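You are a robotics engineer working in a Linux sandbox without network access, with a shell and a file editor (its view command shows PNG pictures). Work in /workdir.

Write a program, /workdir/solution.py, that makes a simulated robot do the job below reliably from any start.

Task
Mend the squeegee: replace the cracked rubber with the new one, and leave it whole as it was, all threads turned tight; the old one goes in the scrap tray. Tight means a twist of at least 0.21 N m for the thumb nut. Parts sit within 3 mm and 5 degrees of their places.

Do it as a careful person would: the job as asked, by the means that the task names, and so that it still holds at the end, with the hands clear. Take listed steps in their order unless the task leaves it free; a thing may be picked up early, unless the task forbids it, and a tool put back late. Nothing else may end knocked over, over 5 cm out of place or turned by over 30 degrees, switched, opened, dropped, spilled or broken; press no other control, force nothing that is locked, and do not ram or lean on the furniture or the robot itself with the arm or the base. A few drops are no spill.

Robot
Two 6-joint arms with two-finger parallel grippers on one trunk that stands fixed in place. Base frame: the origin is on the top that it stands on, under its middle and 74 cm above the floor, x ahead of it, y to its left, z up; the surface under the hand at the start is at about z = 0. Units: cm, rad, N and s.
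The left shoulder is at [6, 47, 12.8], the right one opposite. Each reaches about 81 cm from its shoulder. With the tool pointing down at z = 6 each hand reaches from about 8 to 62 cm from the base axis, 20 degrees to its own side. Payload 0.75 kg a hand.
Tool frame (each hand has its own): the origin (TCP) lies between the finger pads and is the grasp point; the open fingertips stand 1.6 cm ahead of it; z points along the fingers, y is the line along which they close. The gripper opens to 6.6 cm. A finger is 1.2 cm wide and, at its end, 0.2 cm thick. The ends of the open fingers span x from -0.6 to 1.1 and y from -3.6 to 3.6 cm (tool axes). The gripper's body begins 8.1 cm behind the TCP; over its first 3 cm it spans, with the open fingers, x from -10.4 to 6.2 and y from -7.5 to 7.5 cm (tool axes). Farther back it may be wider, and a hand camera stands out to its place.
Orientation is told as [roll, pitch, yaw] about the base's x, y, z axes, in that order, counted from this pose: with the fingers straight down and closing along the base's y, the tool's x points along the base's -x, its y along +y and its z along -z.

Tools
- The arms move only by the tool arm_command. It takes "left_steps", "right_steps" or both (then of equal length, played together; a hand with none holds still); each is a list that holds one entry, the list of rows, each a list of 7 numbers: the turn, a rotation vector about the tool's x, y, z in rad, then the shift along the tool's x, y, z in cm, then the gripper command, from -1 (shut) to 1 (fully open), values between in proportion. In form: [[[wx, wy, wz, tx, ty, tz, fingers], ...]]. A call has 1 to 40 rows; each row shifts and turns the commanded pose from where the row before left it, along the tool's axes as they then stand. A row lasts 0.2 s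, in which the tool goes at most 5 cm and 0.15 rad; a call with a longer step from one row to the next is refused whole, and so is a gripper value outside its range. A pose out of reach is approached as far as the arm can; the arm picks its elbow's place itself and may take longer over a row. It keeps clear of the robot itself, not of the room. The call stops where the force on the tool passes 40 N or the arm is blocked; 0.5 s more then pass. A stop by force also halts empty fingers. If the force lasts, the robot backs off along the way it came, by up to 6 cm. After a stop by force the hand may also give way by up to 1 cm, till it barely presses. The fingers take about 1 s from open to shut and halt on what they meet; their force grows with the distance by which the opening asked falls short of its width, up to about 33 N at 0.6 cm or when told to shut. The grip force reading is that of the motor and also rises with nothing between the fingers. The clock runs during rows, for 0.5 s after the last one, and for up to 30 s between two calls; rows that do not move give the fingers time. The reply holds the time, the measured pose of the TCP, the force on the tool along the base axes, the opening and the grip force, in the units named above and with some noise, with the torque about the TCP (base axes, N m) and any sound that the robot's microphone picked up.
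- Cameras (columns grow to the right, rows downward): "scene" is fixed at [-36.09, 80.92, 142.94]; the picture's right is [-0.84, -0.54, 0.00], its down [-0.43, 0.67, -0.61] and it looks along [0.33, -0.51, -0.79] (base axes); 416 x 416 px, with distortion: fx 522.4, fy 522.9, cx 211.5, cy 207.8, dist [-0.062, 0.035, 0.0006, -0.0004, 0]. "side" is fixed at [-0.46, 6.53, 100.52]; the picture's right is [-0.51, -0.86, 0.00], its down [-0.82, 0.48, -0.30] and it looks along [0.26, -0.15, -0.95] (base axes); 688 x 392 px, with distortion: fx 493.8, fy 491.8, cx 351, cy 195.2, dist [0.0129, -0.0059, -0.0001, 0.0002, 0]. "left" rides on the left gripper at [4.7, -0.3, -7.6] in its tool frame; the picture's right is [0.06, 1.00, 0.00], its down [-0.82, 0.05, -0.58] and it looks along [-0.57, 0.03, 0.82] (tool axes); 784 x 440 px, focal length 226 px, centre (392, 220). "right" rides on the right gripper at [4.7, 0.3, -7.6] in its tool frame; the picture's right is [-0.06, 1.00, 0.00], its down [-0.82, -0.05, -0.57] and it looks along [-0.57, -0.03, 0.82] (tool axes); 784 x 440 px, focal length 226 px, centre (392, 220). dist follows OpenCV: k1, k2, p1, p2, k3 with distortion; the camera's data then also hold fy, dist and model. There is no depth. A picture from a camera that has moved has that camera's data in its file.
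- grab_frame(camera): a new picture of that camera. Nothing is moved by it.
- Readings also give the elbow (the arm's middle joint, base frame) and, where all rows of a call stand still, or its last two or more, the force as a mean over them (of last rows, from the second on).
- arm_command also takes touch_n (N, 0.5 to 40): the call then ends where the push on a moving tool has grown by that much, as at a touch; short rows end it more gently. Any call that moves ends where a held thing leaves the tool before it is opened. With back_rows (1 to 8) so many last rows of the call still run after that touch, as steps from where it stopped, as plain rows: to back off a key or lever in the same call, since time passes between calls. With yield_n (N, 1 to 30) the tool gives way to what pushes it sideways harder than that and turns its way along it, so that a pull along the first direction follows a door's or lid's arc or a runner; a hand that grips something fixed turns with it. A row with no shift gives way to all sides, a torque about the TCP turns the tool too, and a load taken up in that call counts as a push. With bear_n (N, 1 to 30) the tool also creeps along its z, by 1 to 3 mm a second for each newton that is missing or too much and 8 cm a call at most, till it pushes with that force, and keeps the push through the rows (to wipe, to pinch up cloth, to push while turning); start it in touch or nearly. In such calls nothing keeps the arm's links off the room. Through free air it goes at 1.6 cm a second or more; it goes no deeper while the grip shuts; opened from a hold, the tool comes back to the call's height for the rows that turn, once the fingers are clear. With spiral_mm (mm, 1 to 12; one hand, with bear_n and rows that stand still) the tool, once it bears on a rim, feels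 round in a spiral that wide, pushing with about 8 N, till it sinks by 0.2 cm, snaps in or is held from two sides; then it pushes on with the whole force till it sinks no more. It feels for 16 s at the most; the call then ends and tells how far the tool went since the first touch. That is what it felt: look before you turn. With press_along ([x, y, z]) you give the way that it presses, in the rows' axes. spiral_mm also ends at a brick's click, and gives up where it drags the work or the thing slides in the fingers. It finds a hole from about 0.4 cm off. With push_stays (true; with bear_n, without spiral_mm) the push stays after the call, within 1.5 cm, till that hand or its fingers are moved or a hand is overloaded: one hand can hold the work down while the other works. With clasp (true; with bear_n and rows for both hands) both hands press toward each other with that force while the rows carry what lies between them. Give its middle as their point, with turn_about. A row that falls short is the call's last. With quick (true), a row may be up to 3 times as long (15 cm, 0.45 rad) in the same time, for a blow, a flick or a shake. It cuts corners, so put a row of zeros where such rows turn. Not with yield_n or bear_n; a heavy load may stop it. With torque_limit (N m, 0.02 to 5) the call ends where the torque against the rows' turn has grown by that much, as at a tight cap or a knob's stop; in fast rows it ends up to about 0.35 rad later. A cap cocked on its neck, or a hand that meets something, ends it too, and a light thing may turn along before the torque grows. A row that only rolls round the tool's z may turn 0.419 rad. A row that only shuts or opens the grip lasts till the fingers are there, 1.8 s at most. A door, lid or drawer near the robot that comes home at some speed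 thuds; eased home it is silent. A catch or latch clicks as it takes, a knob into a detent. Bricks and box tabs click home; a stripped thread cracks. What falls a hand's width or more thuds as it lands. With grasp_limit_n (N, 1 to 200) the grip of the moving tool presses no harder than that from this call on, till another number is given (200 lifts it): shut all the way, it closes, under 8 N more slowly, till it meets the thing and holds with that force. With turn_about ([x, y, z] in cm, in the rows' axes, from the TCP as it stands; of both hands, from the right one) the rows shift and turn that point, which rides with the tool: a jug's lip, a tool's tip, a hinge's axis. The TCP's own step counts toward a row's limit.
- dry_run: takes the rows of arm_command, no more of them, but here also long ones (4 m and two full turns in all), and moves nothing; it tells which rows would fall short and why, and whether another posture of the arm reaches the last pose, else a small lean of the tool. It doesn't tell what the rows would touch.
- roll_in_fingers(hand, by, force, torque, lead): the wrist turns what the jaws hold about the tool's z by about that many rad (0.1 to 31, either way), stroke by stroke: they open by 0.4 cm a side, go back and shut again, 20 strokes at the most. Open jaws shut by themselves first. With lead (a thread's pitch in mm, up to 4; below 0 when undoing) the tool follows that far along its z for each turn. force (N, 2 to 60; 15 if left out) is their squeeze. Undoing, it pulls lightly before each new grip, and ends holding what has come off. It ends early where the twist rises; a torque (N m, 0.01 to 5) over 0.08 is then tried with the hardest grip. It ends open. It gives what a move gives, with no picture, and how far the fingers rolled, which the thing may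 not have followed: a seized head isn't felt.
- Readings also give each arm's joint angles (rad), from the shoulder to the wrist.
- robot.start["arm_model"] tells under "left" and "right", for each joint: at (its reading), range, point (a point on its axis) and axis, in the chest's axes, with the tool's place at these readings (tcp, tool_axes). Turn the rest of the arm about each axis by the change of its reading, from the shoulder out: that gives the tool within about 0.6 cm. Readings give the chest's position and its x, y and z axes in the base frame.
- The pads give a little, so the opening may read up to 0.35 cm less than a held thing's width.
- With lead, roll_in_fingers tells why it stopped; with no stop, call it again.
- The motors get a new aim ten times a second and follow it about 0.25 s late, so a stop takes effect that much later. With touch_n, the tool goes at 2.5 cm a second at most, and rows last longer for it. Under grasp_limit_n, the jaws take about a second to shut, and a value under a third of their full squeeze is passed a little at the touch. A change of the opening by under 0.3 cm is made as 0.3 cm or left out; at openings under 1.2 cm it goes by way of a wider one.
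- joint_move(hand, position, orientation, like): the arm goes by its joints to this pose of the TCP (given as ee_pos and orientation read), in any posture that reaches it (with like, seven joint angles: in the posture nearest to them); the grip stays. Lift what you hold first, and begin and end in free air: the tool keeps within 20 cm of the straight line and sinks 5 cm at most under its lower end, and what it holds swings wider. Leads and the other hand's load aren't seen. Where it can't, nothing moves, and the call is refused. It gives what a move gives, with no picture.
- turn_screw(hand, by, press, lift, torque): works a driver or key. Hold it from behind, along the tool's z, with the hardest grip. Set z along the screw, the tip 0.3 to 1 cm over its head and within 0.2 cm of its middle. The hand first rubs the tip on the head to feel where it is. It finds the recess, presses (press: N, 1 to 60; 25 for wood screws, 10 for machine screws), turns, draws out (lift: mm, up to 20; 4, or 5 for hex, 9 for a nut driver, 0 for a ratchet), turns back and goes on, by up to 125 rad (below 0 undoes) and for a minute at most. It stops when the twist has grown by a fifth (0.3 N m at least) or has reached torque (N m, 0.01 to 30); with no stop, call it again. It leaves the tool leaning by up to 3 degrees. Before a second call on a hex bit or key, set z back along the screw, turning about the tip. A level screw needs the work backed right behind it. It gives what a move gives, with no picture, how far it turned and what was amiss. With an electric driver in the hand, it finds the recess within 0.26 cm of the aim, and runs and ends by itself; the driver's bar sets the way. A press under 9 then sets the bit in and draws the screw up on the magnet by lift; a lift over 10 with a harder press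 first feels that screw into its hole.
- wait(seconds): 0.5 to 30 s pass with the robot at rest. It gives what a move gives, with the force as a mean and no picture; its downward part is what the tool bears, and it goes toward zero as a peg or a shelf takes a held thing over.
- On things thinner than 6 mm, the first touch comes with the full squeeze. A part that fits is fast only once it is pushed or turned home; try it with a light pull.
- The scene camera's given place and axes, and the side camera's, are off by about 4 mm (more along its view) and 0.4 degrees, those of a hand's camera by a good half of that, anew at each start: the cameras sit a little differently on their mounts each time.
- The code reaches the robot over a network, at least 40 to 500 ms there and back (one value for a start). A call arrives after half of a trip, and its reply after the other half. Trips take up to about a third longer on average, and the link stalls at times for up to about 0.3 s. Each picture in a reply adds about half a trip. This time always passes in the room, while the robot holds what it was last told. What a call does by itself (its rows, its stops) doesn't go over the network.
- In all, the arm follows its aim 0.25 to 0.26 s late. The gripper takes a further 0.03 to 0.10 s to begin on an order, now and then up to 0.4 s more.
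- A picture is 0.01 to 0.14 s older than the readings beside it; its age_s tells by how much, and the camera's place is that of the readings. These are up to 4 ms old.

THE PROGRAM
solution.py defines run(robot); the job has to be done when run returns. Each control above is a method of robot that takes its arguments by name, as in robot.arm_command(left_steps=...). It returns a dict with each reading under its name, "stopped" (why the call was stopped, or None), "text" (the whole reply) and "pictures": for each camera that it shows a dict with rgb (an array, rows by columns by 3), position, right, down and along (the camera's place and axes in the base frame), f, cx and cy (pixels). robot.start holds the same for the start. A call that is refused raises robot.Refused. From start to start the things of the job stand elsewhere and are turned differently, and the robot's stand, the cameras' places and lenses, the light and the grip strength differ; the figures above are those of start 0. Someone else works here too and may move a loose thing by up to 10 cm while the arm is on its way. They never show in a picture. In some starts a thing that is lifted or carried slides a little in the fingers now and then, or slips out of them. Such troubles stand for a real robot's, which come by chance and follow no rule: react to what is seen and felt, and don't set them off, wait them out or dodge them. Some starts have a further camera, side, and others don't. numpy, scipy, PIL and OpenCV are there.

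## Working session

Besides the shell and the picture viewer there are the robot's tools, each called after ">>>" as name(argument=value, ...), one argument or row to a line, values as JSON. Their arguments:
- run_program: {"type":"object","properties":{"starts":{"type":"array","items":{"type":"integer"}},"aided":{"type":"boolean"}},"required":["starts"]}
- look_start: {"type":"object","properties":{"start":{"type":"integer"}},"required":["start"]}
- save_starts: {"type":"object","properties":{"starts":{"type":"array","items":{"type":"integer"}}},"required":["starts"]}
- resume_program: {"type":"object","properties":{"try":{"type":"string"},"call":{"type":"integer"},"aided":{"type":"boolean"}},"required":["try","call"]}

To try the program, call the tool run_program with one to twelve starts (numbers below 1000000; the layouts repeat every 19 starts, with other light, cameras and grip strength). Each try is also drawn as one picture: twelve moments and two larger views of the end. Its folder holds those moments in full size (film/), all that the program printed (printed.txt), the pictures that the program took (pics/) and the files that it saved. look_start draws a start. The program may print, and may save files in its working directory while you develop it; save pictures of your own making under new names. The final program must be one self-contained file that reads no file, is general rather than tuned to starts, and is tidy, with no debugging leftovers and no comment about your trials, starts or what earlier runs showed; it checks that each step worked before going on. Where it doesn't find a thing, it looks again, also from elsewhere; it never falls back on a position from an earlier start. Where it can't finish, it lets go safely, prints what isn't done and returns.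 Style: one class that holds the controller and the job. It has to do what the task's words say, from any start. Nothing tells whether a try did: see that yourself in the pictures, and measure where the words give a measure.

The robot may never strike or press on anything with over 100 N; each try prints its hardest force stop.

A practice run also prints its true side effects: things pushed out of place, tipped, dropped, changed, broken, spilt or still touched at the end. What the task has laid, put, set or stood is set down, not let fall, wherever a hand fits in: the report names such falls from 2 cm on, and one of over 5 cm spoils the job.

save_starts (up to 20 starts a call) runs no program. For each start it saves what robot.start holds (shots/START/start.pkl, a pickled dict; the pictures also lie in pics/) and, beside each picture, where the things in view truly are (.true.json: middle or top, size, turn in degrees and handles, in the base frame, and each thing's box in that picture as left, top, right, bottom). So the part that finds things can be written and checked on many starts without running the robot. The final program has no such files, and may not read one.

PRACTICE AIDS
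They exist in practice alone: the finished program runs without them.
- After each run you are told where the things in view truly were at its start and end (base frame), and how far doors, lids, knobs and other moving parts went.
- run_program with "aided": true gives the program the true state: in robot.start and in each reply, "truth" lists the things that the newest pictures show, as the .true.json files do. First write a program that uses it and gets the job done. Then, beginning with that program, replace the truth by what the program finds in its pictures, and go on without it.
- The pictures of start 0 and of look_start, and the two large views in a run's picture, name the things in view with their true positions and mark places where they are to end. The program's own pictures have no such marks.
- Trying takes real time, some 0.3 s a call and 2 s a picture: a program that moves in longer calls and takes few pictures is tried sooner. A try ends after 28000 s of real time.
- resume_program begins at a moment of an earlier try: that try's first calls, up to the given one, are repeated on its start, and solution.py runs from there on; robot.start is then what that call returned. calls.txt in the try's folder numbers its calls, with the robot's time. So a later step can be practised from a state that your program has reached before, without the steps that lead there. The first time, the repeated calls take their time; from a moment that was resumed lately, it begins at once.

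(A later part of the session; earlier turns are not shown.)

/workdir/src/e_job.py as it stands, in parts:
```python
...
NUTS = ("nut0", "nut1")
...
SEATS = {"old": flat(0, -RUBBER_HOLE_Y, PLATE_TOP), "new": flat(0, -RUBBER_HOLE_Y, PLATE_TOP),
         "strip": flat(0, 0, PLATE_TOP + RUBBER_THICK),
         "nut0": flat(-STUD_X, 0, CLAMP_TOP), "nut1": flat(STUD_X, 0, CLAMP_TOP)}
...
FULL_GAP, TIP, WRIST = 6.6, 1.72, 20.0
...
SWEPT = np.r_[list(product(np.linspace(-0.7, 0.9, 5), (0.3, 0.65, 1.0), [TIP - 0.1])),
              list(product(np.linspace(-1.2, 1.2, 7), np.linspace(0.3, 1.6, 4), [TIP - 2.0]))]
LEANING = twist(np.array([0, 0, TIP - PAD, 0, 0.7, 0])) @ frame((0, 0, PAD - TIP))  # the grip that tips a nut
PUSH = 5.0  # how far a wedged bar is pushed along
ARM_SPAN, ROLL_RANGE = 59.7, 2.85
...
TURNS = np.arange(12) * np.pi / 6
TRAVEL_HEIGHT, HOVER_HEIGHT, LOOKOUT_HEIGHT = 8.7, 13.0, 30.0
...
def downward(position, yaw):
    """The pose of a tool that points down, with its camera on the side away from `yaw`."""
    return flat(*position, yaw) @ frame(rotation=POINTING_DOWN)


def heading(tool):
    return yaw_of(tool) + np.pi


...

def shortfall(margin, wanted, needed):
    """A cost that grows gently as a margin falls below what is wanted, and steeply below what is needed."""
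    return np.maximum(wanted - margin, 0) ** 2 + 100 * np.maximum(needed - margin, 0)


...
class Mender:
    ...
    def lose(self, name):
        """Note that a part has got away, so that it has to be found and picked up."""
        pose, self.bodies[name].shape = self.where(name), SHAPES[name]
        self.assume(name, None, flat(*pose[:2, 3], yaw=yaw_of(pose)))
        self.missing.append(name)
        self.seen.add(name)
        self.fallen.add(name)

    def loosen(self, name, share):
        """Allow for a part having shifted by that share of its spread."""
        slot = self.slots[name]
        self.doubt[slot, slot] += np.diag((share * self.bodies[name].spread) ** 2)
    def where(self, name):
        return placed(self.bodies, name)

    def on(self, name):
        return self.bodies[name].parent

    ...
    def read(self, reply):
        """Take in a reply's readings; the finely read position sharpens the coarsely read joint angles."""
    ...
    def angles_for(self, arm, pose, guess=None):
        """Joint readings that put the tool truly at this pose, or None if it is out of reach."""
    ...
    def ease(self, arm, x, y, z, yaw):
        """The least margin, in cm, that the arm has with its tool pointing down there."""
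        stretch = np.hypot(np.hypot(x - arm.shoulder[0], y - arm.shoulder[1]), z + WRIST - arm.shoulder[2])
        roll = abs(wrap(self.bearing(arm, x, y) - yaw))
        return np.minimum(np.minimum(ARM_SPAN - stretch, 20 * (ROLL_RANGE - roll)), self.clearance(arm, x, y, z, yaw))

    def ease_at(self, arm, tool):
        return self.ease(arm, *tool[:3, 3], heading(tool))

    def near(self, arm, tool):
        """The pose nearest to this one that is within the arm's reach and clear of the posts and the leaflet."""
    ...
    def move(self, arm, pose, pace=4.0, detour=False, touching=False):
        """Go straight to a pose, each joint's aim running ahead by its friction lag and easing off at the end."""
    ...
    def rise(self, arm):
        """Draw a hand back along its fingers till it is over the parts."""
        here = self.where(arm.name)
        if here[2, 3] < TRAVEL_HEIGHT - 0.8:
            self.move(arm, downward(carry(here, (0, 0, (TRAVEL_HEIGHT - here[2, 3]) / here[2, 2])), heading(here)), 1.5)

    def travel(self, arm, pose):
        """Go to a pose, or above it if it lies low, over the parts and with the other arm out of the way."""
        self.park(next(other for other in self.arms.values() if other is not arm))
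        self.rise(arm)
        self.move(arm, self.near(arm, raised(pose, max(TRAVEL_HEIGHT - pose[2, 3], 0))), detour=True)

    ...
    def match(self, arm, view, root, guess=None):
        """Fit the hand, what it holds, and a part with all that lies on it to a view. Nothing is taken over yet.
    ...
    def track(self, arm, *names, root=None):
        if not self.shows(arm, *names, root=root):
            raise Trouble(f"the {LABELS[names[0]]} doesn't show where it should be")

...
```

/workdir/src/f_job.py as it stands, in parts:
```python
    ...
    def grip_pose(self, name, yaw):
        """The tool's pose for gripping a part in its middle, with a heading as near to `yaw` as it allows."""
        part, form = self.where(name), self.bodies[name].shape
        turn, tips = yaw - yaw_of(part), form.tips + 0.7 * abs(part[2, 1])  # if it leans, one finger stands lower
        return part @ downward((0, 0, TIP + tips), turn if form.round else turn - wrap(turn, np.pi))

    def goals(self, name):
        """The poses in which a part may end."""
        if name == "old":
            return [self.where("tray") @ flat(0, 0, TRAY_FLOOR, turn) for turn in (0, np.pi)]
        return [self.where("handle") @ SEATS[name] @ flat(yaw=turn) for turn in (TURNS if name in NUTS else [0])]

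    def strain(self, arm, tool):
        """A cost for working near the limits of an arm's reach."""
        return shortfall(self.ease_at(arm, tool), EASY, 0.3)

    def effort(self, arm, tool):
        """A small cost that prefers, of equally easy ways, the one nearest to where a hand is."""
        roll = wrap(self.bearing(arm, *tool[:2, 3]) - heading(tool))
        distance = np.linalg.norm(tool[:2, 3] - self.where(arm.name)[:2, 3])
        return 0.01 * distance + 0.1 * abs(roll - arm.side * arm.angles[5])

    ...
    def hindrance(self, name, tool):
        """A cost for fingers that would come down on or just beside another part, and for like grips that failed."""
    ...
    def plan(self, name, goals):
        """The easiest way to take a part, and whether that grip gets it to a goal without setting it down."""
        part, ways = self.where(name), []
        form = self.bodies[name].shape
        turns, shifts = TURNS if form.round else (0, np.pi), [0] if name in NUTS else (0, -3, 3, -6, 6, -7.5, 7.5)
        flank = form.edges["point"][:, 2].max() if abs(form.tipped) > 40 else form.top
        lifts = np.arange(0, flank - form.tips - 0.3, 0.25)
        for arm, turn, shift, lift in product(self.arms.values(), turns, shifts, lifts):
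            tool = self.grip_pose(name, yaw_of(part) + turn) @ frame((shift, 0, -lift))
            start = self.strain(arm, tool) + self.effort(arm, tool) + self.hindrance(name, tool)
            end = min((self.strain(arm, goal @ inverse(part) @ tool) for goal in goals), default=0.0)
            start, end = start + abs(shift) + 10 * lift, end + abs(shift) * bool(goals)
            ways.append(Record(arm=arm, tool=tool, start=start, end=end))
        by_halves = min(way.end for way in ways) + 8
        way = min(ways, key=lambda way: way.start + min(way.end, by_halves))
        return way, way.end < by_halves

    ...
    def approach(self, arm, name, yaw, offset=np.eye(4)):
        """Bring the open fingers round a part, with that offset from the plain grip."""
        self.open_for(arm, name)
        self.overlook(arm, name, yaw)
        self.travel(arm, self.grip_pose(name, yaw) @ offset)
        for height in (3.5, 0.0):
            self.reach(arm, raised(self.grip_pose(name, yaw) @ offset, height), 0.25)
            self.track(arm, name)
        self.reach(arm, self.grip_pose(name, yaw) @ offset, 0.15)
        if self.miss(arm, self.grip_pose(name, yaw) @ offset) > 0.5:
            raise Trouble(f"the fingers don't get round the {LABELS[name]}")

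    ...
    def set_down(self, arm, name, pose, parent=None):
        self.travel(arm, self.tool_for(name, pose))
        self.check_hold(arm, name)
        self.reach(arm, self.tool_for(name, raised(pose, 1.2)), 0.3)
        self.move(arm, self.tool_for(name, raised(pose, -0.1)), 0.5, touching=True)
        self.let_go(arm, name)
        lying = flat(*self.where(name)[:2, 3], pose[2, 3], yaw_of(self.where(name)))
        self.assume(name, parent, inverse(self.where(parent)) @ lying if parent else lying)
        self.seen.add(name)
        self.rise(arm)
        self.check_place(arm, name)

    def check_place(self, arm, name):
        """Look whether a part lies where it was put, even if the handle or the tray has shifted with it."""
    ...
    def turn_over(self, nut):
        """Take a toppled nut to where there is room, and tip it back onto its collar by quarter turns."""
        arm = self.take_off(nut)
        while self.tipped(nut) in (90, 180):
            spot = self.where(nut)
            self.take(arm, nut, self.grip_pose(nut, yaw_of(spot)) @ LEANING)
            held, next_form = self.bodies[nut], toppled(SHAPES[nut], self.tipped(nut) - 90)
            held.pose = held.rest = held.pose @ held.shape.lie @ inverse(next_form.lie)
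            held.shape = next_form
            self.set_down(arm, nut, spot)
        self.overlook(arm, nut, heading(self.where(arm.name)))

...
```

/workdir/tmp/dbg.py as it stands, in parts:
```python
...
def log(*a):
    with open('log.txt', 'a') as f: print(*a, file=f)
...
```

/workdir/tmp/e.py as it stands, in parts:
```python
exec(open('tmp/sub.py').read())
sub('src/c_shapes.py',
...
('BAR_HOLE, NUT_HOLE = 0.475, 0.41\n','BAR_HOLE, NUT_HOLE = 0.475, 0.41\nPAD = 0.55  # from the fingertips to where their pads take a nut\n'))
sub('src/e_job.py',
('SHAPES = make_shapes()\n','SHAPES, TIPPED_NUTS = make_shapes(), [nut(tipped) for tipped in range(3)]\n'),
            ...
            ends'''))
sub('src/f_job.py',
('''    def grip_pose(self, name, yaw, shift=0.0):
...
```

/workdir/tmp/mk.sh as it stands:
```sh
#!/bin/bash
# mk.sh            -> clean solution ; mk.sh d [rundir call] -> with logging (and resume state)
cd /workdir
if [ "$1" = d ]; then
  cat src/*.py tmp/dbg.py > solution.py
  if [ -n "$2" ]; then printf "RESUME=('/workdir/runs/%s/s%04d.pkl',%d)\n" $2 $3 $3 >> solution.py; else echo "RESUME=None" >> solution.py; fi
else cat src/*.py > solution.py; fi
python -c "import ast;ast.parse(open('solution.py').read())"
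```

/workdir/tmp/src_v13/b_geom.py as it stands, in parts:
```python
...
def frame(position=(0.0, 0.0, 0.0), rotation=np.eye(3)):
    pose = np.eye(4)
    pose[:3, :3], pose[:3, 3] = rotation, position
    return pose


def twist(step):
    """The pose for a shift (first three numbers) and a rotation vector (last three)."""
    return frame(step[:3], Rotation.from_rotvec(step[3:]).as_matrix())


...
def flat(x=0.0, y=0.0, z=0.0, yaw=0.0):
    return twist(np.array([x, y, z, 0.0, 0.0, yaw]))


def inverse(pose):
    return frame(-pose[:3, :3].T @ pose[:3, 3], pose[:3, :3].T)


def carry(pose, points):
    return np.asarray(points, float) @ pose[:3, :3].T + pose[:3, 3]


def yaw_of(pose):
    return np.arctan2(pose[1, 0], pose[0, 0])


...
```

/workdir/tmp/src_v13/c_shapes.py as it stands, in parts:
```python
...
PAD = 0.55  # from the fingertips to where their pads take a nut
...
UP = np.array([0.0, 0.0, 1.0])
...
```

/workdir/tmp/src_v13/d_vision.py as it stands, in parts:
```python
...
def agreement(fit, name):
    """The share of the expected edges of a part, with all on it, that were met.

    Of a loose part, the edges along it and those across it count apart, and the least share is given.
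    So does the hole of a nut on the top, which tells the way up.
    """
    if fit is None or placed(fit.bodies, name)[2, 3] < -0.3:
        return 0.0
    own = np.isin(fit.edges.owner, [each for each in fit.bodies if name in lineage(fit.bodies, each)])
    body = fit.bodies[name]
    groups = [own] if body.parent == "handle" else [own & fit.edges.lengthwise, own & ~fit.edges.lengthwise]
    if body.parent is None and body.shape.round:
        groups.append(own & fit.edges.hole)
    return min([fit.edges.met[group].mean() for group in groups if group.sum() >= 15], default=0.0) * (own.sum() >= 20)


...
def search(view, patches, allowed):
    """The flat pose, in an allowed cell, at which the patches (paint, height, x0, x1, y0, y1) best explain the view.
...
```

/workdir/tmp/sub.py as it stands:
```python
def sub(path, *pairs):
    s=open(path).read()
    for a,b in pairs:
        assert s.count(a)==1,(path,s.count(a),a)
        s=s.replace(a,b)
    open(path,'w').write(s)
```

View /workdir/tmp/m2.png

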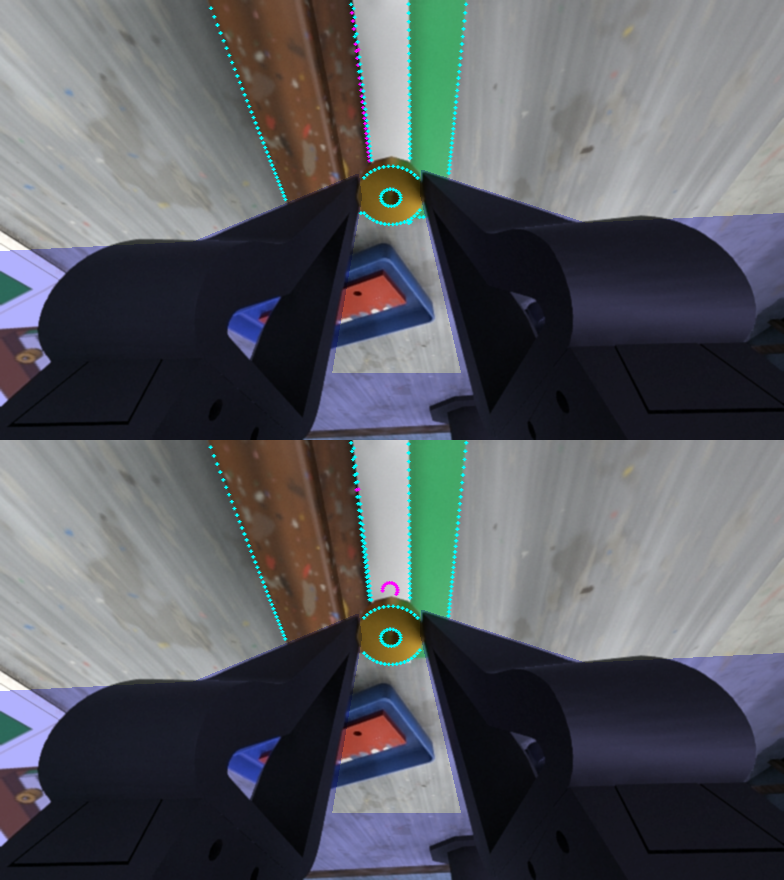

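```bash
cd /workdir && grep -n -B14 -A3 "STOP.*40 N\|STOP.*force" runs/061_start232/log.txt | cut -c1-200 | grep -v "^.*     to" | head -30
cat > tmp/acr.py <<'EOF'
import glob,re,sys,ast,numpy as np
A={};O={}
for f in sorted(sum([glob.glob(f'runs/{p}*/log.txt') for p in sys.argv[1:]],[])):
    L=open(f).read().split('\n')
    for i,l in enumerate(L):
        m=re.match(r'== sinks (\w+) (nut\d)',l)
        if m:
            k=[x for x in L[i-8:i] if x.startswith('   fit handle')]; y=re.search(r'on handle \[.*, (\S+)\]',L[i-1])
            if k and y:
                d=ast.literal_eval(re.search(r'\{.*\}',k[-1])[0]); n=sum(int(v.split('+')[1].split('/')[0]) for a,v in d.items() if a!=m[2])
                out=abs((float(y[1])-(180 if m[2]=='nut0' else 0)+180)%360-180)
                A.setdefault(round(out/30)*30,[]).append(n)
        m=re.match(r'== (approach|inspect) (?:\w+ )?(nut\d|strip|old|new|handle|tray)',l)
        if m:
            for j in range(i+1,min(i+12,len(L))):
                if re.match(r'== sight \w+ (handle|tray)',L[j]):
                    ds=[ast.literal_eval(re.search(r'\{.*\}',x)[0]) for x in L[j+2:j+4] if x.startswith('   fit') and '{' in x]
                    for name in ([m[2]] if m[1]=='approach' else ds[0]):
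                        if name in ('handle','tray') or name not in ds[0]: continue
                        t=[np.array([list(map(int,p.split('/'))) for p in d[name].split('+')]).sum(0) for d in ds]
                        O.setdefault((m[1],name[:3]),[]).append((round(max(a/max(b,1) for a,b in t),2),int(t[0][1]),f[5:17],L[j].split('@')[1]))
                    break
for k in sorted(A): print(k,len(A[k]),np.percentile(A[k],[0,10,50]))
for k,v in O.items(): print(k,len(v),np.percentile([x[0] for x in v],[0,1,10,50]).round(2),'min n',min(x[1] for x in v),[x for x in sorted(v) if '233' not in x[2]][:3])
EOF
python tmp/acr.py 04 05 06
```

```text
1038-#398 t=774.7 r 5  pos [28.78, -0.52, 2.61] q6 -1.082 F [-3.8, -6.4, 8.3] Tz -0.09 gap 3.56 0.0   
1040-#399 t=776.6 r 5  pos [28.76, -0.53, 2.62] q6 -1.084 F [-4.8, -11.4, 7.9] Tz -0.02 gap 3.58 0.0   
1042-#400 grab right
1043-   fit strip  {'strip': '99/99+48/48'} tool [-0.    0.01  0.01 -0.    0.    0.  ]
1044-       strip None [28.33, -1.21, 0.0, 0.0, 0.01, -55.25]
1045-#401 t=779.0 r 5  pos [28.79, -0.5, 2.62] q6 -1.084 F [-4.3, -10.7, 13.7] Tz 0.01 gap 3.53 0.0   
1047-#402 t=780.8 r 5  pos [28.78, -0.51, 2.62] q6 -1.084 F [-4.0, -8.5, 14.2] Tz 0.0 gap 3.53 0.1   
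1049-#403 t=782.6 r 5  pos [28.77, -0.51, 2.63] q6 -1.089 F [-5.0, -11.8, 13.6] Tz -0.03 gap 3.58 0.1   
1051:#404 t=784.3 r 5  pos [28.79, -0.49, 2.63] q6 -1.084 F [-2.0, -3.3, 5.2] Tz -0.03 gap 3.53 0.0 STOP stopped in row 5 (right hand): the force on the tool passed its limit at 41 N (the readings are
1052-!! TROUBLE in approach the right arm was stopped (stopped in row 5 (right hand): the force on the tool passed its limit at 41 N (the readings are from after the stop); the commanded pose is now t
1053-== recover @404
1054-#405 t=787.0 r 9  pos [28.77, -0.54, 9.36] q6 -1.091 F [-3.7, -7.8, -1.2] Tz 0.01 gap 3.58 0.1   ['stops so far: 1, the hardest at 41 N']Traceback (most recent call last):
  File "/workdir/tmp/acr.py", line 19, in <module>
    if name in ('handle','tray') or name not in ds[0]: continue
                                                ~~^^^
IndexError: list index out of range
```

```bash
cd /workdir && sed -i "s/                    for name in (\[m\[2\]\]/                    if not ds: break\n                    for name in ([m[2]]/" tmp/acr.py && python tmp/acr.py 04 05 06; sed -n '985,1040p' runs/061_start232/log.txt | cut -c1-160 | grep -v guess
```

```text
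0 25 [1. 2. 4.]
30 10 [ 9.  10.8 16. ]
60 24 [ 66.   76.8 121.5]
90 12 [ 51.   55.3 129. ]
120 9 [31.  32.6 38. ]
150 27 [28.  29.6 50. ]
180 16 [58. 66. 81.]
('approach', 'nut') 407 [0.11 0.11 0.55 0.98] min n 1 [(np.float64(0.17), 6, '059_start226', '107'), (np.float64(0.38), 78, '046_start159', '572'), (np.float64(0.4), 78, '046_start157', '582')]
('approach', 'str') 68 [0.72 0.74 0.86 0.98] min n 135 [(np.float64(0.72), 139, '057_start179', '227'), (np.float64(0.75), 142, '058_start191', '180'), (np.float64(0.75), 151, '057_start180', '194')]
('approach', 'old') 67 [0.4  0.69 0.89 0.93] min n 50 [(np.float64(0.4), 68, '059_start221', '249'), (np.float64(0.84), 54, '061_start229', '241'), (np.float64(0.87), 52, '059_start222', '221')]
('inspect', 'new') 62 [0.92 0.93 1.   1.  ] min n 28 [(np.float64(0.92), 115, '046_start162', '657'), (np.float64(0.93), 116, '057_start181', '677'), (np.float64(0.97), 34, '058_start189', '706')]
('inspect', 'str') 62 [0.87 0.87 0.92 0.96] min n 82 [(np.float64(0.87), 108, '061_start229', '1247'), (np.float64(0.87), 110, '054_start171', '617'), (np.float64(0.88), 108, '057_start185', '692')]
('inspect', 'nut') 124 [0.62 0.79 0.94 0.98] min n 51 [(np.float64(0.62), 64, '058_start193', '668'), (np.float64(0.76), 80, '058_start189', '706'), (np.float64(0.9), 80, '061_start231', '893')]
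('inspect', 'old') 62 [0.72 0.77 0.84 0.96] min n 127 [(np.float64(0.72), 127, '052_start209', '799'), (np.float64(0.81), 136, '058_start197', '586'), (np.float64(0.82), 137, '052_start214', '977')]
('approach', 'new') 2 [0.37 0.38 0.42 0.64] min n 125 [(np.float64(0.37), 126, '061_start228', '486'), (np.float64(0.9), 125, '061_start228', '500')]
     to [28.3  -1.38  1.89] miss [-2.4 -2.6 -7. ] mm [  4. -14.  -1.]
#378 t=732.1 l 5  pos [28.2, -2.35, 2.32] q6 0.199 F [-2.4, 1.3, 8.0] Tz 0.06 gap 3.56 0.1   
     to [28.3  -1.38  1.89] miss [-2.4 -2.4 -6.9] mm [  2. -15.  -0.]
#379 t=734.0 l 5  pos [28.21, -2.35, 2.32] q6 0.195 F [-0.9, -1.4, 7.6] Tz 0.04 gap 3.53 0.1   
     to [28.3  -1.38  1.89] miss [-2.4 -2.4 -6.9] mm [  2. -15.   4.]
#380 grab left
   fit strip  {'strip': '85/100+46/48'} tool [ 0.02 -0.01  0.02 -0.   -0.   -0.  ]
       strip None [28.32, -1.4, 0.0, 0.0, 0.0, -54.98]
#381 t=736.4 l 5  pos [28.2, -2.32, 2.31] q6 0.188 F [2.1, -9.8, 13.3] Tz 0.04 gap 3.53 0.1   
     to [28.32 -1.4   1.89] miss [-1.4 -2.3 -6.9] mm [  2. -15.  10.]
#382 t=738.2 l 5  pos [28.22, -2.34, 2.3] q6 0.197 F [3.1, -12.4, 14.5] Tz 0.03 gap 3.56 0.0   
     to [28.32 -1.4   1.89] miss [-1.7 -2.2 -6.8] mm [  1. -13.   1.]
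#383 t=740.1 l 5  pos [28.23, -2.33, 2.3] q6 0.195 F [-4.7, 6.3, 11.4] Tz 0.09 gap 3.53 0.1   
     to [28.32 -1.4   1.89] miss [-1.6 -2.1 -6.8] mm [  4. -14.   1.]
#384 t=741.9 l 5  pos [28.23, -2.33, 2.29] q6 0.19 F [-1.9, 1.6, 17.2] Tz -0.04 gap 3.56 0.1   
     to [28.32 -1.4   1.89] miss [-1.6 -2.1 -6.7] mm [  1. -10.   7.]
#385 t=743.8 l 3  pos [28.27, -2.36, 2.23] q6 0.197 F [-3.9, 4.5, 13.0] Tz 0.03 gap 0.0 25.7   
!! TROUBLE in deliver the fingers missed the clamp strip
== recover @385
#386 t=745.8 l 3  pos [28.27, -2.37, 2.24] q6 0.197 F [0.1, -1.3, 0.2] Tz 0.02 gap 1.09 0.1   
#387 t=748.4 l 9  pos [28.53, -1.96, 7.38] q6 0.194 F [-1.6, 2.7, 1.1] Tz 0.01 gap 1.09 0.0   
     to [28.25 -1.64  8.7 ] miss [ 1.3  4.1 10.4] mm [-5. 23. -5.]
== deliver strip @387
== push_clear strip @387
== plan strip .. @387
   -> right 2.18 cost 0.6 0.0 True
== plan strip .. @387
   -> right 2.18 cost 0.6 2.2 True
== approach right strip 2.1819943487283964 .. @387
#388 t=750.5 r 3  pos [30.04, -47.15, 23.78] q6 -0.045 F [0.3, -1.0, 0.2] Tz 0.04 gap 3.58 0.0   
#389 t=752.3 l 5  pos [28.67, -1.72, 7.8] q6 0.188 F [0.4, -0.3, 1.5] Tz 0.0 gap 1.09 0.1   
     to [28.51 -1.32  8.7 ] miss [1.4 2.6 6.2] mm [-1. 14.  0.]
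#390 t=756.6 l 17  pos [30.68, 47.43, 23.8] q6 0.0 F [-3.1, 0.5, 0.6] Tz -0.03 gap 1.09 0.1   
     to [30.3  47.07 24.  ] miss [0.9 0.8 1.5] mm [ 8. -2. -2.]
#391 t=763.3 r 28  pos [29.61, -2.23, 13.44] q6 -1.119 F [-1.3, -2.1, -0.2] Tz -0.02 gap 3.58 0.1   
     to [29.18 -2.63 13.  ] miss [ 1.6 -1.3 -4.8] mm [4. 1. 2.]
== sight right strip @391
#392 grab right
   fit strip  {'strip': '120/120+56/56'} tool [ 0.03  0.03 -0.01 -0.    0.   -0.  ]
       strip None [28.27, -1.24, 0.0, 0.0, 0.0, -55.24]
   -> True
#393 t=766.0 r 6  pos [28.52, -0.62, 8.6] q6 -1.084 F [-1.1, -3.9, -1.8] Tz -0.04 gap 3.58 0.1   
     to [28.27 -1.24  8.7 ] miss [-0.6 -0.8  0.3] mm [ 3.  1. -1.]
#394 t=768.3 r 7  pos [28.45, -0.72, 5.43] q6 -1.086 F [-4.9, -10.5, -2.2] Tz 0.0 gap 3.58 0.0   
     to [28.27 -1.24  5.39] miss [-0.1  0.3 -1.1] mm [ 1. -3. -1.]
#395 grab right
   fit strip  {'strip': '102/102+48/48'} tool [-0.02  0.05 -0.01 -0.    0.    0.  ]
       strip None [28.32, -1.21, 0.0, 0.0, 0.0, -55.28]
#396 t=771.1 r 7  pos [28.8, -0.55, 2.77] q6 -1.079 F [-5.2, -14.4, 7.0] Tz -0.08 gap 3.53 0.1   
     to [28.32 -1.21  1.89] miss [ 0.3 -2.5 -9.5] mm [16.  0.  3.]
#397 t=772.9 r 5  pos [28.77, -0.53, 2.61] q6 -1.079 F [-2.5, -4.8, 10.4] Tz -0.05 gap 3.53 0.0   
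     to [28.32 -1.21  1.89] miss [-0.1 -2.4 -8. ] mm [14. -3.  6.]
#398 t=774.7 r 5  pos [28.78, -0.52, 2.61] q6 -1.082 F [-3.8, -6.4, 8.3] Tz -0.09 gap 3.56 0.0   
     to [28.32 -1.21  1.89] miss [-0.1 -2.6 -8. ] mm [17. -7.  5.]
#399 t=776.6 r 5  pos [28.76, -0.53, 2.62] q6 -1.084 F [-4.8, -11.4, 7.9] Tz -0.02 gap 3.58 0.0   
```

```bash
cd /workdir && cat > tmp/jumps.py <<'EOF'
import glob,re,sys,ast,numpy as np
for f in sorted(sum([glob.glob(f'runs/{p}*/log.txt') for p in sys.argv[1:]],[])):
    L=open(f).read().split('\n'); last={}; step=''; call=0; fallen=set(); trouble=''
    for l in L:
        m=re.match(r'== (find|turn_over|unscrew|take_off|deliver|screw_down|inspect) (\w+)',l)
        if m: step=m[1]+' '+m[2]
        m=re.match(r'== lose (\w+)',l)
        if m: last.pop(m[1],None)
        m=re.match(r'#(\d+)',l)
        if m: call=int(m[1])
        m=re.match(r'       (\w+)\S* (\w+) (\[.*?\])',l)
        if m:
            if m[2]!='None': last.pop(m[1],None); continue
            p=np.array(ast.literal_eval(m[3]))
            if m[1] in last and np.linalg.norm(p[:2]-last[m[1]][0][:2])>3: print(f[5:17],m[1],step,'calls',last[m[1]][1],call,'d',np.linalg.norm(p[:2]-last[m[1]][0][:2]).round(1),'turn',round((p[5]-last[m[1]][0][5]+180)%360-180))
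            last[m[1]]=(p,call)
EOF
python tmp/jumps.py 037 046 054 057 058 059 061 | head -60
```

```text
037_start142 old deliver old calls 252 260 d 9.5 turn -1
037_start143 nut1 deliver nut1 calls 532 539 d 5.9 turn 4
037_start148 new deliver new calls 235 242 d 7.2 turn 0
037_start149 new deliver new calls 233 240 d 7.9 turn 0
054_start166 nut0 deliver nut0 calls 325 332 d 9.9 turn 0
057_start178 strip deliver strip calls 277 284 d 5.2 turn 2
057_start181 old deliver old calls 262 271 d 7.4 turn 0
057_start185 new deliver new calls 303 312 d 5.8 turn -8
057_start185 handle deliver new calls 290 330 d 5.4 turn -10
058_start198 nut1 find nut1 calls 468 478 d 6.4 turn 0
059_start218 handle deliver new calls 225 261 d 7.7 turn 180
059_start219 nut0 deliver nut0 calls 430 437 d 5.9 turn -2
059_start220 handle deliver new calls 364 369 d 4.8 turn -12
059_start221 strip find strip calls 240 288 d 17.5 turn -1
059_start221 strip take_off strip calls 294 303 d 5.8 turn -1
059_start227 old deliver old calls 235 243 d 5.6 turn 0
061_start229 new deliver new calls 271 278 d 6.7 turn 0
061_start229 strip take_off strip calls 437 446 d 6.2 turn 2
061_start229 nut1 take_off nut1 calls 1035 1055 d 26.1 turn 132
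061_start231 strip deliver strip calls 451 460 d 5.3 turn -3
061_start231 handle deliver strip calls 439 492 d 5.1 turn -3
```

```bash
cd /workdir && cat > tmp/small.py <<'EOF'
import glob,re,sys,ast,numpy as np
out=[];tot=0
for f in sorted(sum([glob.glob(f'runs/{p}*/log.txt') for p in sys.argv[1:]],[])):
    L=open(f).read().split('\n'); call=0
    for i,l in enumerate(L):
        m=re.match(r'#(\d+)',l)
        if m: call=int(m[1])
        k=re.match(r'   fit (\w+)  (\{.*\})',l)
        if not k or not L[i+1].startswith('       '): continue
        d={a:[tuple(map(int,p.split('/'))) for p in v.split('+')] for a,v in ast.literal_eval(k[2]).items()}
        held=[m[1] for m in (re.match(r'       (\w+)\S* (left|right) ',x) for x in L[i+1:i+1+len(d)]) if m]
        for grp in ([a for a in d if a not in held],held):
            if not grp: continue
            tot+=1
            for w in (0,1):
                met,n=sum(d[a][w][0] for a in grp),sum(d[a][w][1] for a in grp)
                if n<15 and 1-(n-met)/15<.56: out.append((round(1-(n-met)/15,2),f[5:17],call,grp[0],w,met,n))
print(tot,len(out))
for o in sorted(out)[:30]: print(o)
EOF
python tmp/small.py 04 05 06
```

```text
10097 13
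(0.07, '052_start215', 377, 'strip', 1, 0, 14)
(0.27, '059_start221', 215, 'strip', 1, 3, 14)
(0.27, '061_start233', 619, 'handle', 1, 1, 12)
(0.27, '061_start233', 621, 'handle', 1, 1, 12)
(0.33, '059_start218', 272, 'handle', 1, 1, 11)
(0.4, '059_start218', 274, 'handle', 1, 1, 10)
(0.47, '057_start183', 367, 'handle', 1, 3, 11)
(0.47, '057_start183', 369, 'handle', 1, 4, 12)
(0.47, '059_start218', 265, 'handle', 1, 2, 10)
(0.47, '059_start218', 270, 'handle', 1, 2, 10)
(0.47, '059_start221', 496, 'handle', 1, 1, 9)
(0.47, '061_start233', 615, 'handle', 1, 0, 8)
(0.53, '046_start152', 325, 'handle', 1, 3, 10)
```

```bash
cd /workdir && grep -n "def twist" -A6 src/b_geom.py && python - <<'EOF'
exec(open('tmp/sub.py').read())
sub('src/d_vision.py',
('''    return min([fit.edges.met[group].mean() for group in groups if group.sum() >= 15], default=0.0) * (own.sum() >= 20)
''','''    return min(1 - (group & ~fit.edges.met).sum() / max(group.sum(), 15) for group in groups) * (own.sum() >= 20)
'''))
sub('src/e_job.py',
('''              list(product(np.linspace(-1.2, 1.2, 7), np.linspace(0.3, 1.6, 4), [TIP - 2.0]))]
LEANING = twist(np.array([0, 0, TIP - PAD, 0, 0.7, 0])) @ frame((0, 0, PAD - TIP))  # the grip that tips a nut
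''','''              list(product(np.linspace(-0.9, 1.0, 5), (0.3, 0.65, 1.0), [TIP - 1.1])),
              list(product(np.linspace(-1.2, 1.2, 7), np.linspace(0.3, 1.6, 4), [TIP - 2.0]))]
TIPPING_LEAN, REACHING_LEAN = 0.7, -0.45  # of a hand that takes a nut to tip it, or from beyond its upright reach
'''),
('''def shortfall(''','''def leaning(angle):
    """The offset from a plain grip that leans the hand about the line between its pads."""
    return twist(np.array([0, 0, TIP - PAD, 0, angle, 0])) @ frame((0, 0, PAD - TIP))


def shortfall('''),
('''        return self.ease(arm, *tool[:3, 3], heading(tool))
''','''        """The same for any pose of the tool, going by where its wrist is."""
        return self.ease(arm, *(carry(tool, (0, 0, -WRIST)) - WRIST * UP), heading(tool))
'''),
('''            self.move(arm, downward(carry(here, (0, 0, (TRAVEL_HEIGHT - here[2, 3]) / here[2, 2])), heading(here)), 1.5)
''','''            over = downward(carry(here, (0, 0, (TRAVEL_HEIGHT - here[2, 3]) / here[2, 2])), heading(here))
            self.move(arm, self.near(arm, over) if self.angles_for(arm, over) is None else over, 1.5)
'''),
('''        self.fallen.add(name)

    def loosen''','''        self.fallen.add(name)
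        if name in NUTS:
            self.tightenings[name] = 0

    def loosen'''))
sub('src/f_job.py',
('''        return [self.where("handle") @ SEATS[name] @ flat(yaw=turn) for turn in (TURNS if name in NUTS else [0])]
''','''        # A hand that brings a nut facing the nearer end would hide all that tells its place along the strip.
        turns = TURNS[2:-1] + np.pi * (SEATS[name][0, 3] < 0) if name in NUTS else [0]
        return [self.where("handle") @ SEATS[name] @ flat(yaw=turn) for turn in turns]
'''),
('''        lifts = np.arange(0, flank - form.tips - 0.3, 0.25)
        for arm, turn, shift, lift in product(self.arms.values(), turns, shifts, lifts):
            tool = self.grip_pose(name, yaw_of(part) + turn) @ frame((shift, 0, -lift))
            start = self.strain(arm, tool) + self.effort(arm, tool) + self.hindrance(name, tool)
            end = min((self.strain(arm, goal @ inverse(part) @ tool) for goal in goals), default=0.0)
            start, end = start + abs(shift) + 10 * lift, end + abs(shift) * bool(goals)
''','''        lifts, leans = np.arange(0, flank - form.tips - 0.3, 0.25), (0, REACHING_LEAN) if name in NUTS else [0]
        for arm, turn, shift, lift, lean in product(self.arms.values(), turns, shifts, lifts, leans):
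            tool = self.grip_pose(name, yaw_of(part) + turn) @ frame((shift, 0, -lift)) @ leaning(lean)
            start = self.strain(arm, tool) + self.effort(arm, tool) + self.hindrance(name, tool)
            ends = [np.inf] if lean else [self.strain(arm, goal @ inverse(part) @ tool) + abs(shift) for goal in goals]
            start, end = start + abs(shift) + 10 * lift + 25 * abs(lean), min(ends, default=0.0)
'''),
('''        self.travel(arm, self.grip_pose(name, yaw) @ offset)
        for height''','''        self.travel(arm, self.grip_pose(name, yaw) @ offset)
        if self.on(name):
            self.check_place(arm, name)
        for height'''),
('''yaw_of(spot)) @ LEANING)''','''yaw_of(spot)) @ leaning(TIPPING_LEAN))'''),
('''                self.track(arm, name)
                if name in NUTS and self.height_of''','''                self.check_place(arm, name)
                if name in NUTS and self.height_of'''))
EOF
awk 'length>120' src/*.py; tmp/mk.sh d 061_start230 863
```

```text
10:def twist(step):
11-    """The pose for a shift (first three numbers) and a rotation vector (last three)."""
12-    return frame(step[:3], Rotation.from_rotvec(step[3:]).as_matrix())
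13-
14-
15-def untwist(pose):
16-    return np.r_[pose[:3, 3], Rotation.from_matrix(pose[:3, :3]).as_rotvec()]
```

>>> resume_program(
  try="061_start230",
  call=863,
)

```text
start 230: the program ran to its end; ended at 2048 s after 198 calls; force stops 0; side effects: none; picture: runs/062_start230/film.png
truly, at the start (base frame, cm): squeegee handle middle [37.0, 1.9, 2.2], turned -8.0 degrees; new rubber middle [27.0, -29.7, 0.5], turned -25.0 degrees; clamp strip middle [36.6, -1.3, 2.2], turned -8.0 degrees; thumb nut middle [31.6, -0.6, 3.3], turned -8.0 degrees; thumb nut middle [41.5, -2.0, 3.3], turned -8.0 degrees; cracked rubber middle [36.4, -2.7, 1.4], turned -8.0 degrees; scrap top [43.6, 22.4, 0.4], turned -90.0 degrees; scrap tray middle [43.6, 22.4, 1.3], turned -90.0 degrees; squeegee leaflet middle [62.9, -2.3, 13.3], turned -96.0 degrees
truly, at the end (base frame, cm): squeegee handle middle [38.1, 1.6, 2.2], turned -24.0 degrees; new rubber middle [36.2, -2.7, 1.3], turned -24.0 degrees; clamp strip middle [36.8, -1.4, 2.2], turned -24.0 degrees; thumb nut middle [32.2, 0.7, 3.3], turned -71.0 degrees; thumb nut middle [41.3, -3.5, 3.3], turned 155.0 degrees; cracked rubber middle [43.6, 22.1, 0.9], turned 90.0 degrees; scrap top [43.5, 22.4, 0.4], turned -90.0 degrees; scrap tray middle [43.5, 22.4, 1.3], turned -90.0 degrees
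The squeegee is mended.
```

```bash
cd /workdir && head -75 runs/062_start230/log.txt | cut -c1-150 | grep -vE "guess|^     to"; tmp/mk.sh d 061_start233 626
```

```text
#864 t=1686.2 r 5  pos [45.08, -6.26, 8.73] q6 -1.531 F [7.8, 8.4, 0.3] Tz -0.02 gap 6.6 0.1   
#865 t=1692.7 r 28  pos [29.67, -47.51, 24.11] q6 0.017 F [0.5, -0.7, -0.6] Tz -0.01 gap 6.6 0.1   
#866 grab scene
#867 grab side
== deliver nut1 @867
== push_clear nut1 @867
== plan nut1 .. @867
   -> right 0.27 cost 13.5 inf False
== approach right nut1 0.2693390661015571 .. @867
#868 t=1696.7 r 3  pos [29.66, -47.5, 24.12] q6 0.017 F [-0.4, 0.0, -0.2] Tz -0.05 gap 3.9 0.1   
#869 t=1700.8 r 16  pos [43.94, -4.9, 9.53] q6 0.63 F [-10.4, -11.5, -3.3] Tz 0.0 gap 3.9 0.0   
== sight right nut1 @869
#870 grab right
   fit nut1  {'nut1': '0/0+78/78'} tool [ 0.05  0.03  0.   -0.    0.   -0.  ]
       nut1 None [50.45, -2.22, -0.0, -0.0, 0.0, 45.63]
   -> True
#871 t=1704.3 r 9  pos [45.33, -6.39, 8.41] q6 0.833 F [6.9, 6.5, 0.1] Tz -0.02 gap 3.9 0.0   
#872 t=1707.0 r 9  pos [49.73, -2.34, 6.44] q6 0.778 F [1.3, 0.7, 2.0] Tz -0.06 gap 3.9 0.0   
#873 t=1709.0 r 5  pos [49.74, -2.29, 5.77] q6 0.773 F [-4.9, -4.9, -1.2] Tz -0.01 gap 3.9 0.0   
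#874 grab right
   fit nut1  {'nut1': '0/0+78/78'} tool [ 0.04  0.01  0.01 -0.    0.   -0.  ]
       nut1 None [50.49, -2.2, -0.0, -0.0, 0.01, 45.52]
#875 t=1712.0 r 7  pos [49.85, -2.22, 1.97] q6 0.81 F [5.7, 5.1, 0.0] Tz -0.1 gap 3.9 0.1   
#876 grab right
   fit nut1  {'nut1': '0/0+74/74'} tool [ 0.02  0.    0.03  0.    0.   -0.  ]
       nut1 None [50.48, -2.22, -0.0, -0.0, 0.01, 46.64]
#877 t=1714.5 r 3  pos [49.87, -2.23, 1.98] q6 0.81 F [0.1, -1.3, 0.4] Tz 0.05 gap 2.59 33.2   
#878 t=1717.8 r 12  pos [49.79, -2.33, 6.82] q6 0.768 F [-1.9, -2.9, -3.8] Tz 0.09 gap 2.59 33.0   
#879 grab right
   fit right  {'nut1': '0/0+49/49'} tool [ 0.  0.  0. -0. -0. -0.]
       nut1 right [0.46, -0.01, 1.87, -179.95, -26.39, 179.88]
== tipping_spot right @879
#880 grab scene
#881 grab side
   -> [33.0, -25.0, 0.0, 0.0, 0.0, 129.6]
== set_down right nut1 .. @881
#882 t=1722.5 r 9  pos [45.28, -6.39, 8.72] q6 0.592 F [4.1, 5.0, -0.9] Tz 0.02 gap 2.59 32.8   
#883 t=1728.1 r 23  pos [32.99, -25.39, 8.85] q6 -2.0 F [-2.5, -1.8, -1.4] Tz -0.11 gap 2.59 32.6   
#884 grab right
   fit right  {'nut1': '0/0+49/49'} tool [0. 0. 0. 0. 0. 0.]
       nut1 right [0.45, -0.01, 1.89, -179.89, -26.3, 179.88]
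#885 t=1731.3 r 8  pos [32.87, -25.32, 3.15] q6 -2.086 F [3.1, 1.3, -2.8] Tz 0.06 gap 2.59 33.2   
#886 t=1733.5 r 7  pos [33.02, -25.2, 1.83] q6 -2.103 F [2.5, -0.1, -1.4] Tz -0.02 gap 2.59 33.0   
#887 t=1734.8 r 2  pos [32.97, -25.21, 1.87] q6 -2.103 F [-3.9, -1.7, -3.2] Tz -0.04 gap 2.59 33.4   
#888 t=1737.1 r 3  pos [32.98, -25.2, 1.88] q6 -2.107 F [0.5, 1.1, -0.1] Tz 0.04 gap 3.89 0.1   
#889 t=1739.8 r 9  pos [35.14, -27.77, 8.91] q6 -1.621 F [-2.6, -2.6, -2.5] Tz -0.01 gap 3.89 0.1   
#890 grab right
   fit nut1  {'nut1': '0/0+78/78'} tool [ 0.    0.    0.02 -0.    0.   -0.  ]
       nut1 None [33.01, -24.86, 0.0, -0.0, -0.0, 127.73]
== deliver nut1 @890
== push_clear nut1 @890
== plan nut1 .. @890
   -> right 2.23 cost 0.0 10.5 True
== approach right nut1 2.2293338853268976 .. @890
#891 t=1742.5 r 3  pos [35.18, -27.73, 8.96] q6 -1.621 F [-2.5, -2.4, -1.9] Tz -0.01 gap 3.89 0.0   
#892 t=1744.4 r 5  pos [35.78, -28.74, 8.74] q6 -1.623 F [-4.1, -2.9, -2.4] Tz 0.04 gap 3.89 0.0   
== sight right nut1 @892
#893 grab right
   fit nut1  {'nut1': '0/0+78/78'} tool [-0.01 -0.01  0.01  0.    0.    0.  ]
```

>>> resume_program(
  try="061_start233",
  call=626,
)

```text
start 233: the program ran to its end; ended at 1476 s after 301 calls; force stops 0; side effects: none; picture: runs/063_start233/film.png
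truly, at the start (base frame, cm): squeegee handle middle [15.0, -23.1, 2.2], turned -98.0 degrees; new rubber middle [32.0, -24.3, 0.5], turned -47.0 degrees; clamp strip middle [11.8, -22.7, 2.2], turned -98.0 degrees; thumb nut middle [12.5, -17.7, 3.3], turned -98.0 degrees; thumb nut middle [11.1, -27.6, 3.3], turned -98.0 degrees; cracked rubber middle [10.4, -22.5, 1.4], turned -98.0 degrees; scrap top [24.2, -0.5, 0.4], turned 17.0 degrees; lid middle [62.0, 79.0, 8.1], turned -80.0 degrees
truly, at the end (base frame, cm): squeegee handle middle [16.9, -22.4, 2.2], turned -104.0 degrees; new rubber middle [12.5, -21.2, 1.3], turned 76.0 degrees; clamp strip middle [13.7, -21.7, 2.2], turned -104.0 degrees; thumb nut middle [14.9, -16.8, 3.3], turned -149.0 degrees; thumb nut middle [12.5, -26.5, 3.3], turned -58.0 degrees; cracked rubber middle [24.3, -0.3, 0.9], turned -163.0 degrees; scrap top [24.4, -0.3, 0.4], turned 17.0 degrees
Trouble: the first thumb nut doesn't lie where it was put.
The squeegee is mended.
```

```bash
cd /workdir && cat > tmp/story.py <<'EOF'
import sys,glob,re
for f in sorted(sum([glob.glob(f'runs/{p}*/log.txt') for p in sys.argv[1:]],[])):
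    out=[]; on=False
    for l in open(f):
        l=l.rstrip()
        m=re.match(r'=== DROP (\w+) (\d+)',l)
        if m: out.append(f'\n  DROP {m[1]}@{m[2]}:'); on=True; continue
        m=re.match(r'=== SETTLE (\w+) (\w+) (\S+) \[(.*)\]',l)
        if m and on: v=[float(x) for x in m[4].split(',')]; out.append(f'[{m[1]} {"SEATED" if m[2]=="handle" else ""}~{float(m[3]):.0f} {v[0]:.0f},{v[1]:.1f},{v[2]:.1f} p{v[4]:.0f} y{v[5]:.0f}]'); continue
        m=re.match(r'!! TROUBLE in (\w+) (.*)',l)
        if m and 'harness' not in l:
            t=m[2]; t='slip' if 'held thing' in t else 'FORCE' if 'force' in t else re.sub(r'the (first |second )?(thumb nut|clamp strip|new rubber|cracked rubber) ?','',t)[:18]
            out.append(f'!{t};')
        m=re.match(r'== (take_off|turn_over) (\w+) @(\d+)',l)
        if m and on: out.append(f'{m[1][:4]}-{m[2]}@{m[3]}')
    print(f[5:17],*out)
EOF
python tmp/story.py 061_start228 061_start229 061_start231 061_start232 | cut -c1-420;  python tmp/story.py 061_start230 061_start233 | grep -E "DROP (new|strip)" | cut -c1-400
```

```text
061_start228 !slip; 
  DROP new@266: [new ~0 1,-6.0,0.5 p-0 y176] 
  DROP new@290: [new ~1 0,-1.0,3.2 p0 y0] take-new@296 !doesn't lie where ; [new ~0 18,10.5,-0.0 p0 y-30] 
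  DROP strip@373: [strip SEATED~0 -0,0.0,1.8 p0 y0] take-strip@379 
  DROP strip@421: [strip ~0 2,-3.5,1.4 p-1 y3] 
  DROP strip@444: [strip ~-24 1,-5.0,0.2 p-1 y-0] take-strip@464 !isn't where it was; [strip ~0 1,-5.0,0.6 p-1 y-0] !isn't where it was; [strip ~0 1,-5.0,0.6 p-1 y-0] !isn't where it was; [strip ~0 1,-5.0,0.6 p-1 y-0] take-new@484 !the fingers missed; take-new@497 take-strip@523 !slip; [strip ~0 -3,-6.7,-0.0 p0 y-3] 
  DROP strip@621: [strip ~0 -1,-2.5,1.6 p-1 y4] !doesn't show where; [strip ~0 0,0.8,2.0 p0 y0] 
  DROP nut0@711: [nut0 ~0 -5,-7.1,0.0 p0 y179] 
  DROP nut0@733: [nut0 ~90 -4,2.6,1.7 p-0 y-0] turn-nut0@738 take-nut0@738 !slip; [nut1 ~180 16,5.7,-0.0 p-0 y168] turn-nut1@916 take-nut1@916 
  DROP nut1@998: [nut1 SEATED~0 5,0.0,3.4 p0 y0]
061_start229 !slip; !doesn't show where; !has been moved; 
  DROP new@298: [new ~60 0,-1.7,-0.0 p0 y0] take-new@304 !doesn't lie where ; [new ~0 5,-4.8,-0.0 p-0 y-0] 
  DROP new@348: [new ~0 1,-6.8,-0.0 p0 y-177] !slip; [strip ~0 -20,-7.1,-0.1 p0 y-45] 
  DROP strip@428: [strip ~30 0,2.0,1.6 p0 y-1] take-strip@434 !has been moved; take-strip@446 !doesn't lie where ; [strip ~0 -19,-7.5,-0.1 p0 y-45] !slip; [strip ~0 -19,-7.3,-0.0 p0 y-44] 
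  DROP strip@505: [strip ~0 -0,-2.6,1.6 p-1 y1] 
  DROP strip@529: [strip ~0 -1,0.1,4.4 p-0 y-0] 
  DROP strip@552: [strip ~0 -0,-0.0,4.4 p-0 y4] 
  DROP nut0@606: [nut0 ~90 -1,3.4,0.6 p-14 y-88] turn-nut0@611 take-nut0@611 !has been moved; turn-nut0@614 take-nut0@614 !has been moved; turn-nut0@617 take-nut0@617 !has been moved; turn-nut0@620 take-nut0@620 !has been moved; turn-nut0@623 take-nut0@623 !has been moved; turn-nut0@626 take-nut0@626 !doesn't show where; turn-nut0@633 take-nut0@633 !has been moved; turn-nut0@636 take-nut0@636 !has been moved; turn-nu
  DROP nut0@710: [nut0 ~90 -7,-12.2,-0.0 p-0 y121] turn-nut0@716 take-nut0@716 !has been moved; 
  DROP nut1@884: [nut1 ~90 1,1.5,-0.0 p0 y-109] turn-nut1@890 take-nut1@890 !doesn't show where; turn-nut1@897 take-nut1@897 !has been moved; turn-nut1@900 take-nut1@900 !the fingers missed; turn-nut1@911 take-nut1@911 !has been moved; turn-nut1@914 take-nut1@914 !has been moved; turn-nut1@917 take-nut1@917 !has been moved; turn-nut1@920 take-nut1@920 !has been moved; turn-nut1@923 take-nut1@923 !doesn't show where; 
061_start231 
  DROP new@296: [new ~0 -0,-6.5,-0.0 p0 y-177] !slip; [new ~0 7,-5.7,-0.0 p-0 y16] 
  DROP new@338: [new ~28 -1,-1.6,0.9 p0 y-0] take-new@343 !doesn't lie where ; [new ~0 30,20.1,0.2 p-0 y-0] !slip; [strip ~0 7,20.5,0.1 p-0 y2] 
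  DROP strip@442: [strip ~0 1,0.5,-0.0 p-0 y-0] !slip; [strip ~0 -5,0.5,1.8 p-1 y-3] 
  DROP strip@494: [strip ~0 -0,0.2,4.4 p-1 y2] 
  DROP strip@518: [strip SEATED~0 0,0.0,1.8 p0 y0] take-strip@524 
  DROP strip@564: [strip ~0 1,0.0,4.3 p-1 y2] 
  DROP nut0@619: [nut0 SEATED~0 -5,0.0,3.6 p0 y0] 
  DROP nut1@746: [nut1 ~0 8,-7.7,-0.0 p0 y-60]
061_start232 
  DROP new@251: [new ~65 -2,-1.8,-0.1 p0 y-2] take-new@258 !doesn't lie where ; [new ~0 -6,-12.2,-0.0 p-0 y58] 
  DROP new@301: [new ~0 1,-6.1,-0.0 p0 y-175] 
  DROP strip@364: [strip ~0 0,-5.8,0.0 p0 y0] !the fingers missed; !FORCE; 
  DROP strip@430: [strip ~0 -0,0.0,3.4 p8 y8] 
  DROP strip@455: [strip ~45 1,2.7,0.9 p-0 y-0] take-strip@461 !doesn't lie where ; [strip ~0 -19,-6.9,0.0 p-0 y-30] 
  DROP strip@504: [strip ~0 -0,2.5,2.1 p-0 y1] 
  DROP nut0@573: [nut0 ~180 -2,1.0,2.6 p-1 y-94] turn-nut0@579 take-nut0@579 
  DROP nut0@668: [nut0 ~90 -5,-5.9,0.0 p0 y-26] turn-nut0@674 take-nut0@674 !has been moved; turn-nut0@677 take-nut0@677 
  DROP nut1@855: [nut1 ~0 2,-8.2,-0.0 p-0 y121]
  DROP new@282: [new ~27 -0,-1.7,0.9 p-0 y-2] take-new@288 !doesn't lie where ; [new ~0 2,-21.6,-0.0 p0 y-2] 
  DROP new@352: [new ~60 -0,-2.4,0.0 p0 y-8] take-new@357 !doesn't lie where ; [new ~0 3,-23.7,0.0 p-0 y-8] 
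  DROP strip@433: [strip ~0 1,-3.3,1.6 p-1 y2] 
  DROP strip@457: [strip ~0 0,-3.0,1.4 p0 y-1] 
  DROP strip@480: [strip ~0 -1,-0.8,1.9 p-4 y27] 
  DROP strip@505: [strip SEATED~0 -0,0.0,1.8 p0 y0] 
  DROP new@263: [new ~0 -0,-6.1,-0.0 p0 y-178] 
  DROP new@312: [new ~62 -0,-1.9,-0.1 p-0 y3] take-new@318 !doesn't lie where ; [new ~0 -6,22.2,0.0 p-0 y18] 
  DROP strip@395: [strip ~0 0,-3.8,1.3 p-1 y2] 
  DROP strip@418: [strip ~0 0,-1.0,1.7 p-1 y13] 
  DROP strip@441: [strip ~51 -2,2.9,0.9 p0 y0] take-strip@446 !doesn't lie where ; [strip ~0 -4,19.0,0.0 p-0 y15] 
  DROP strip@488: [strip ~0 0,-2.9,1.5 p-1 y1] 
```

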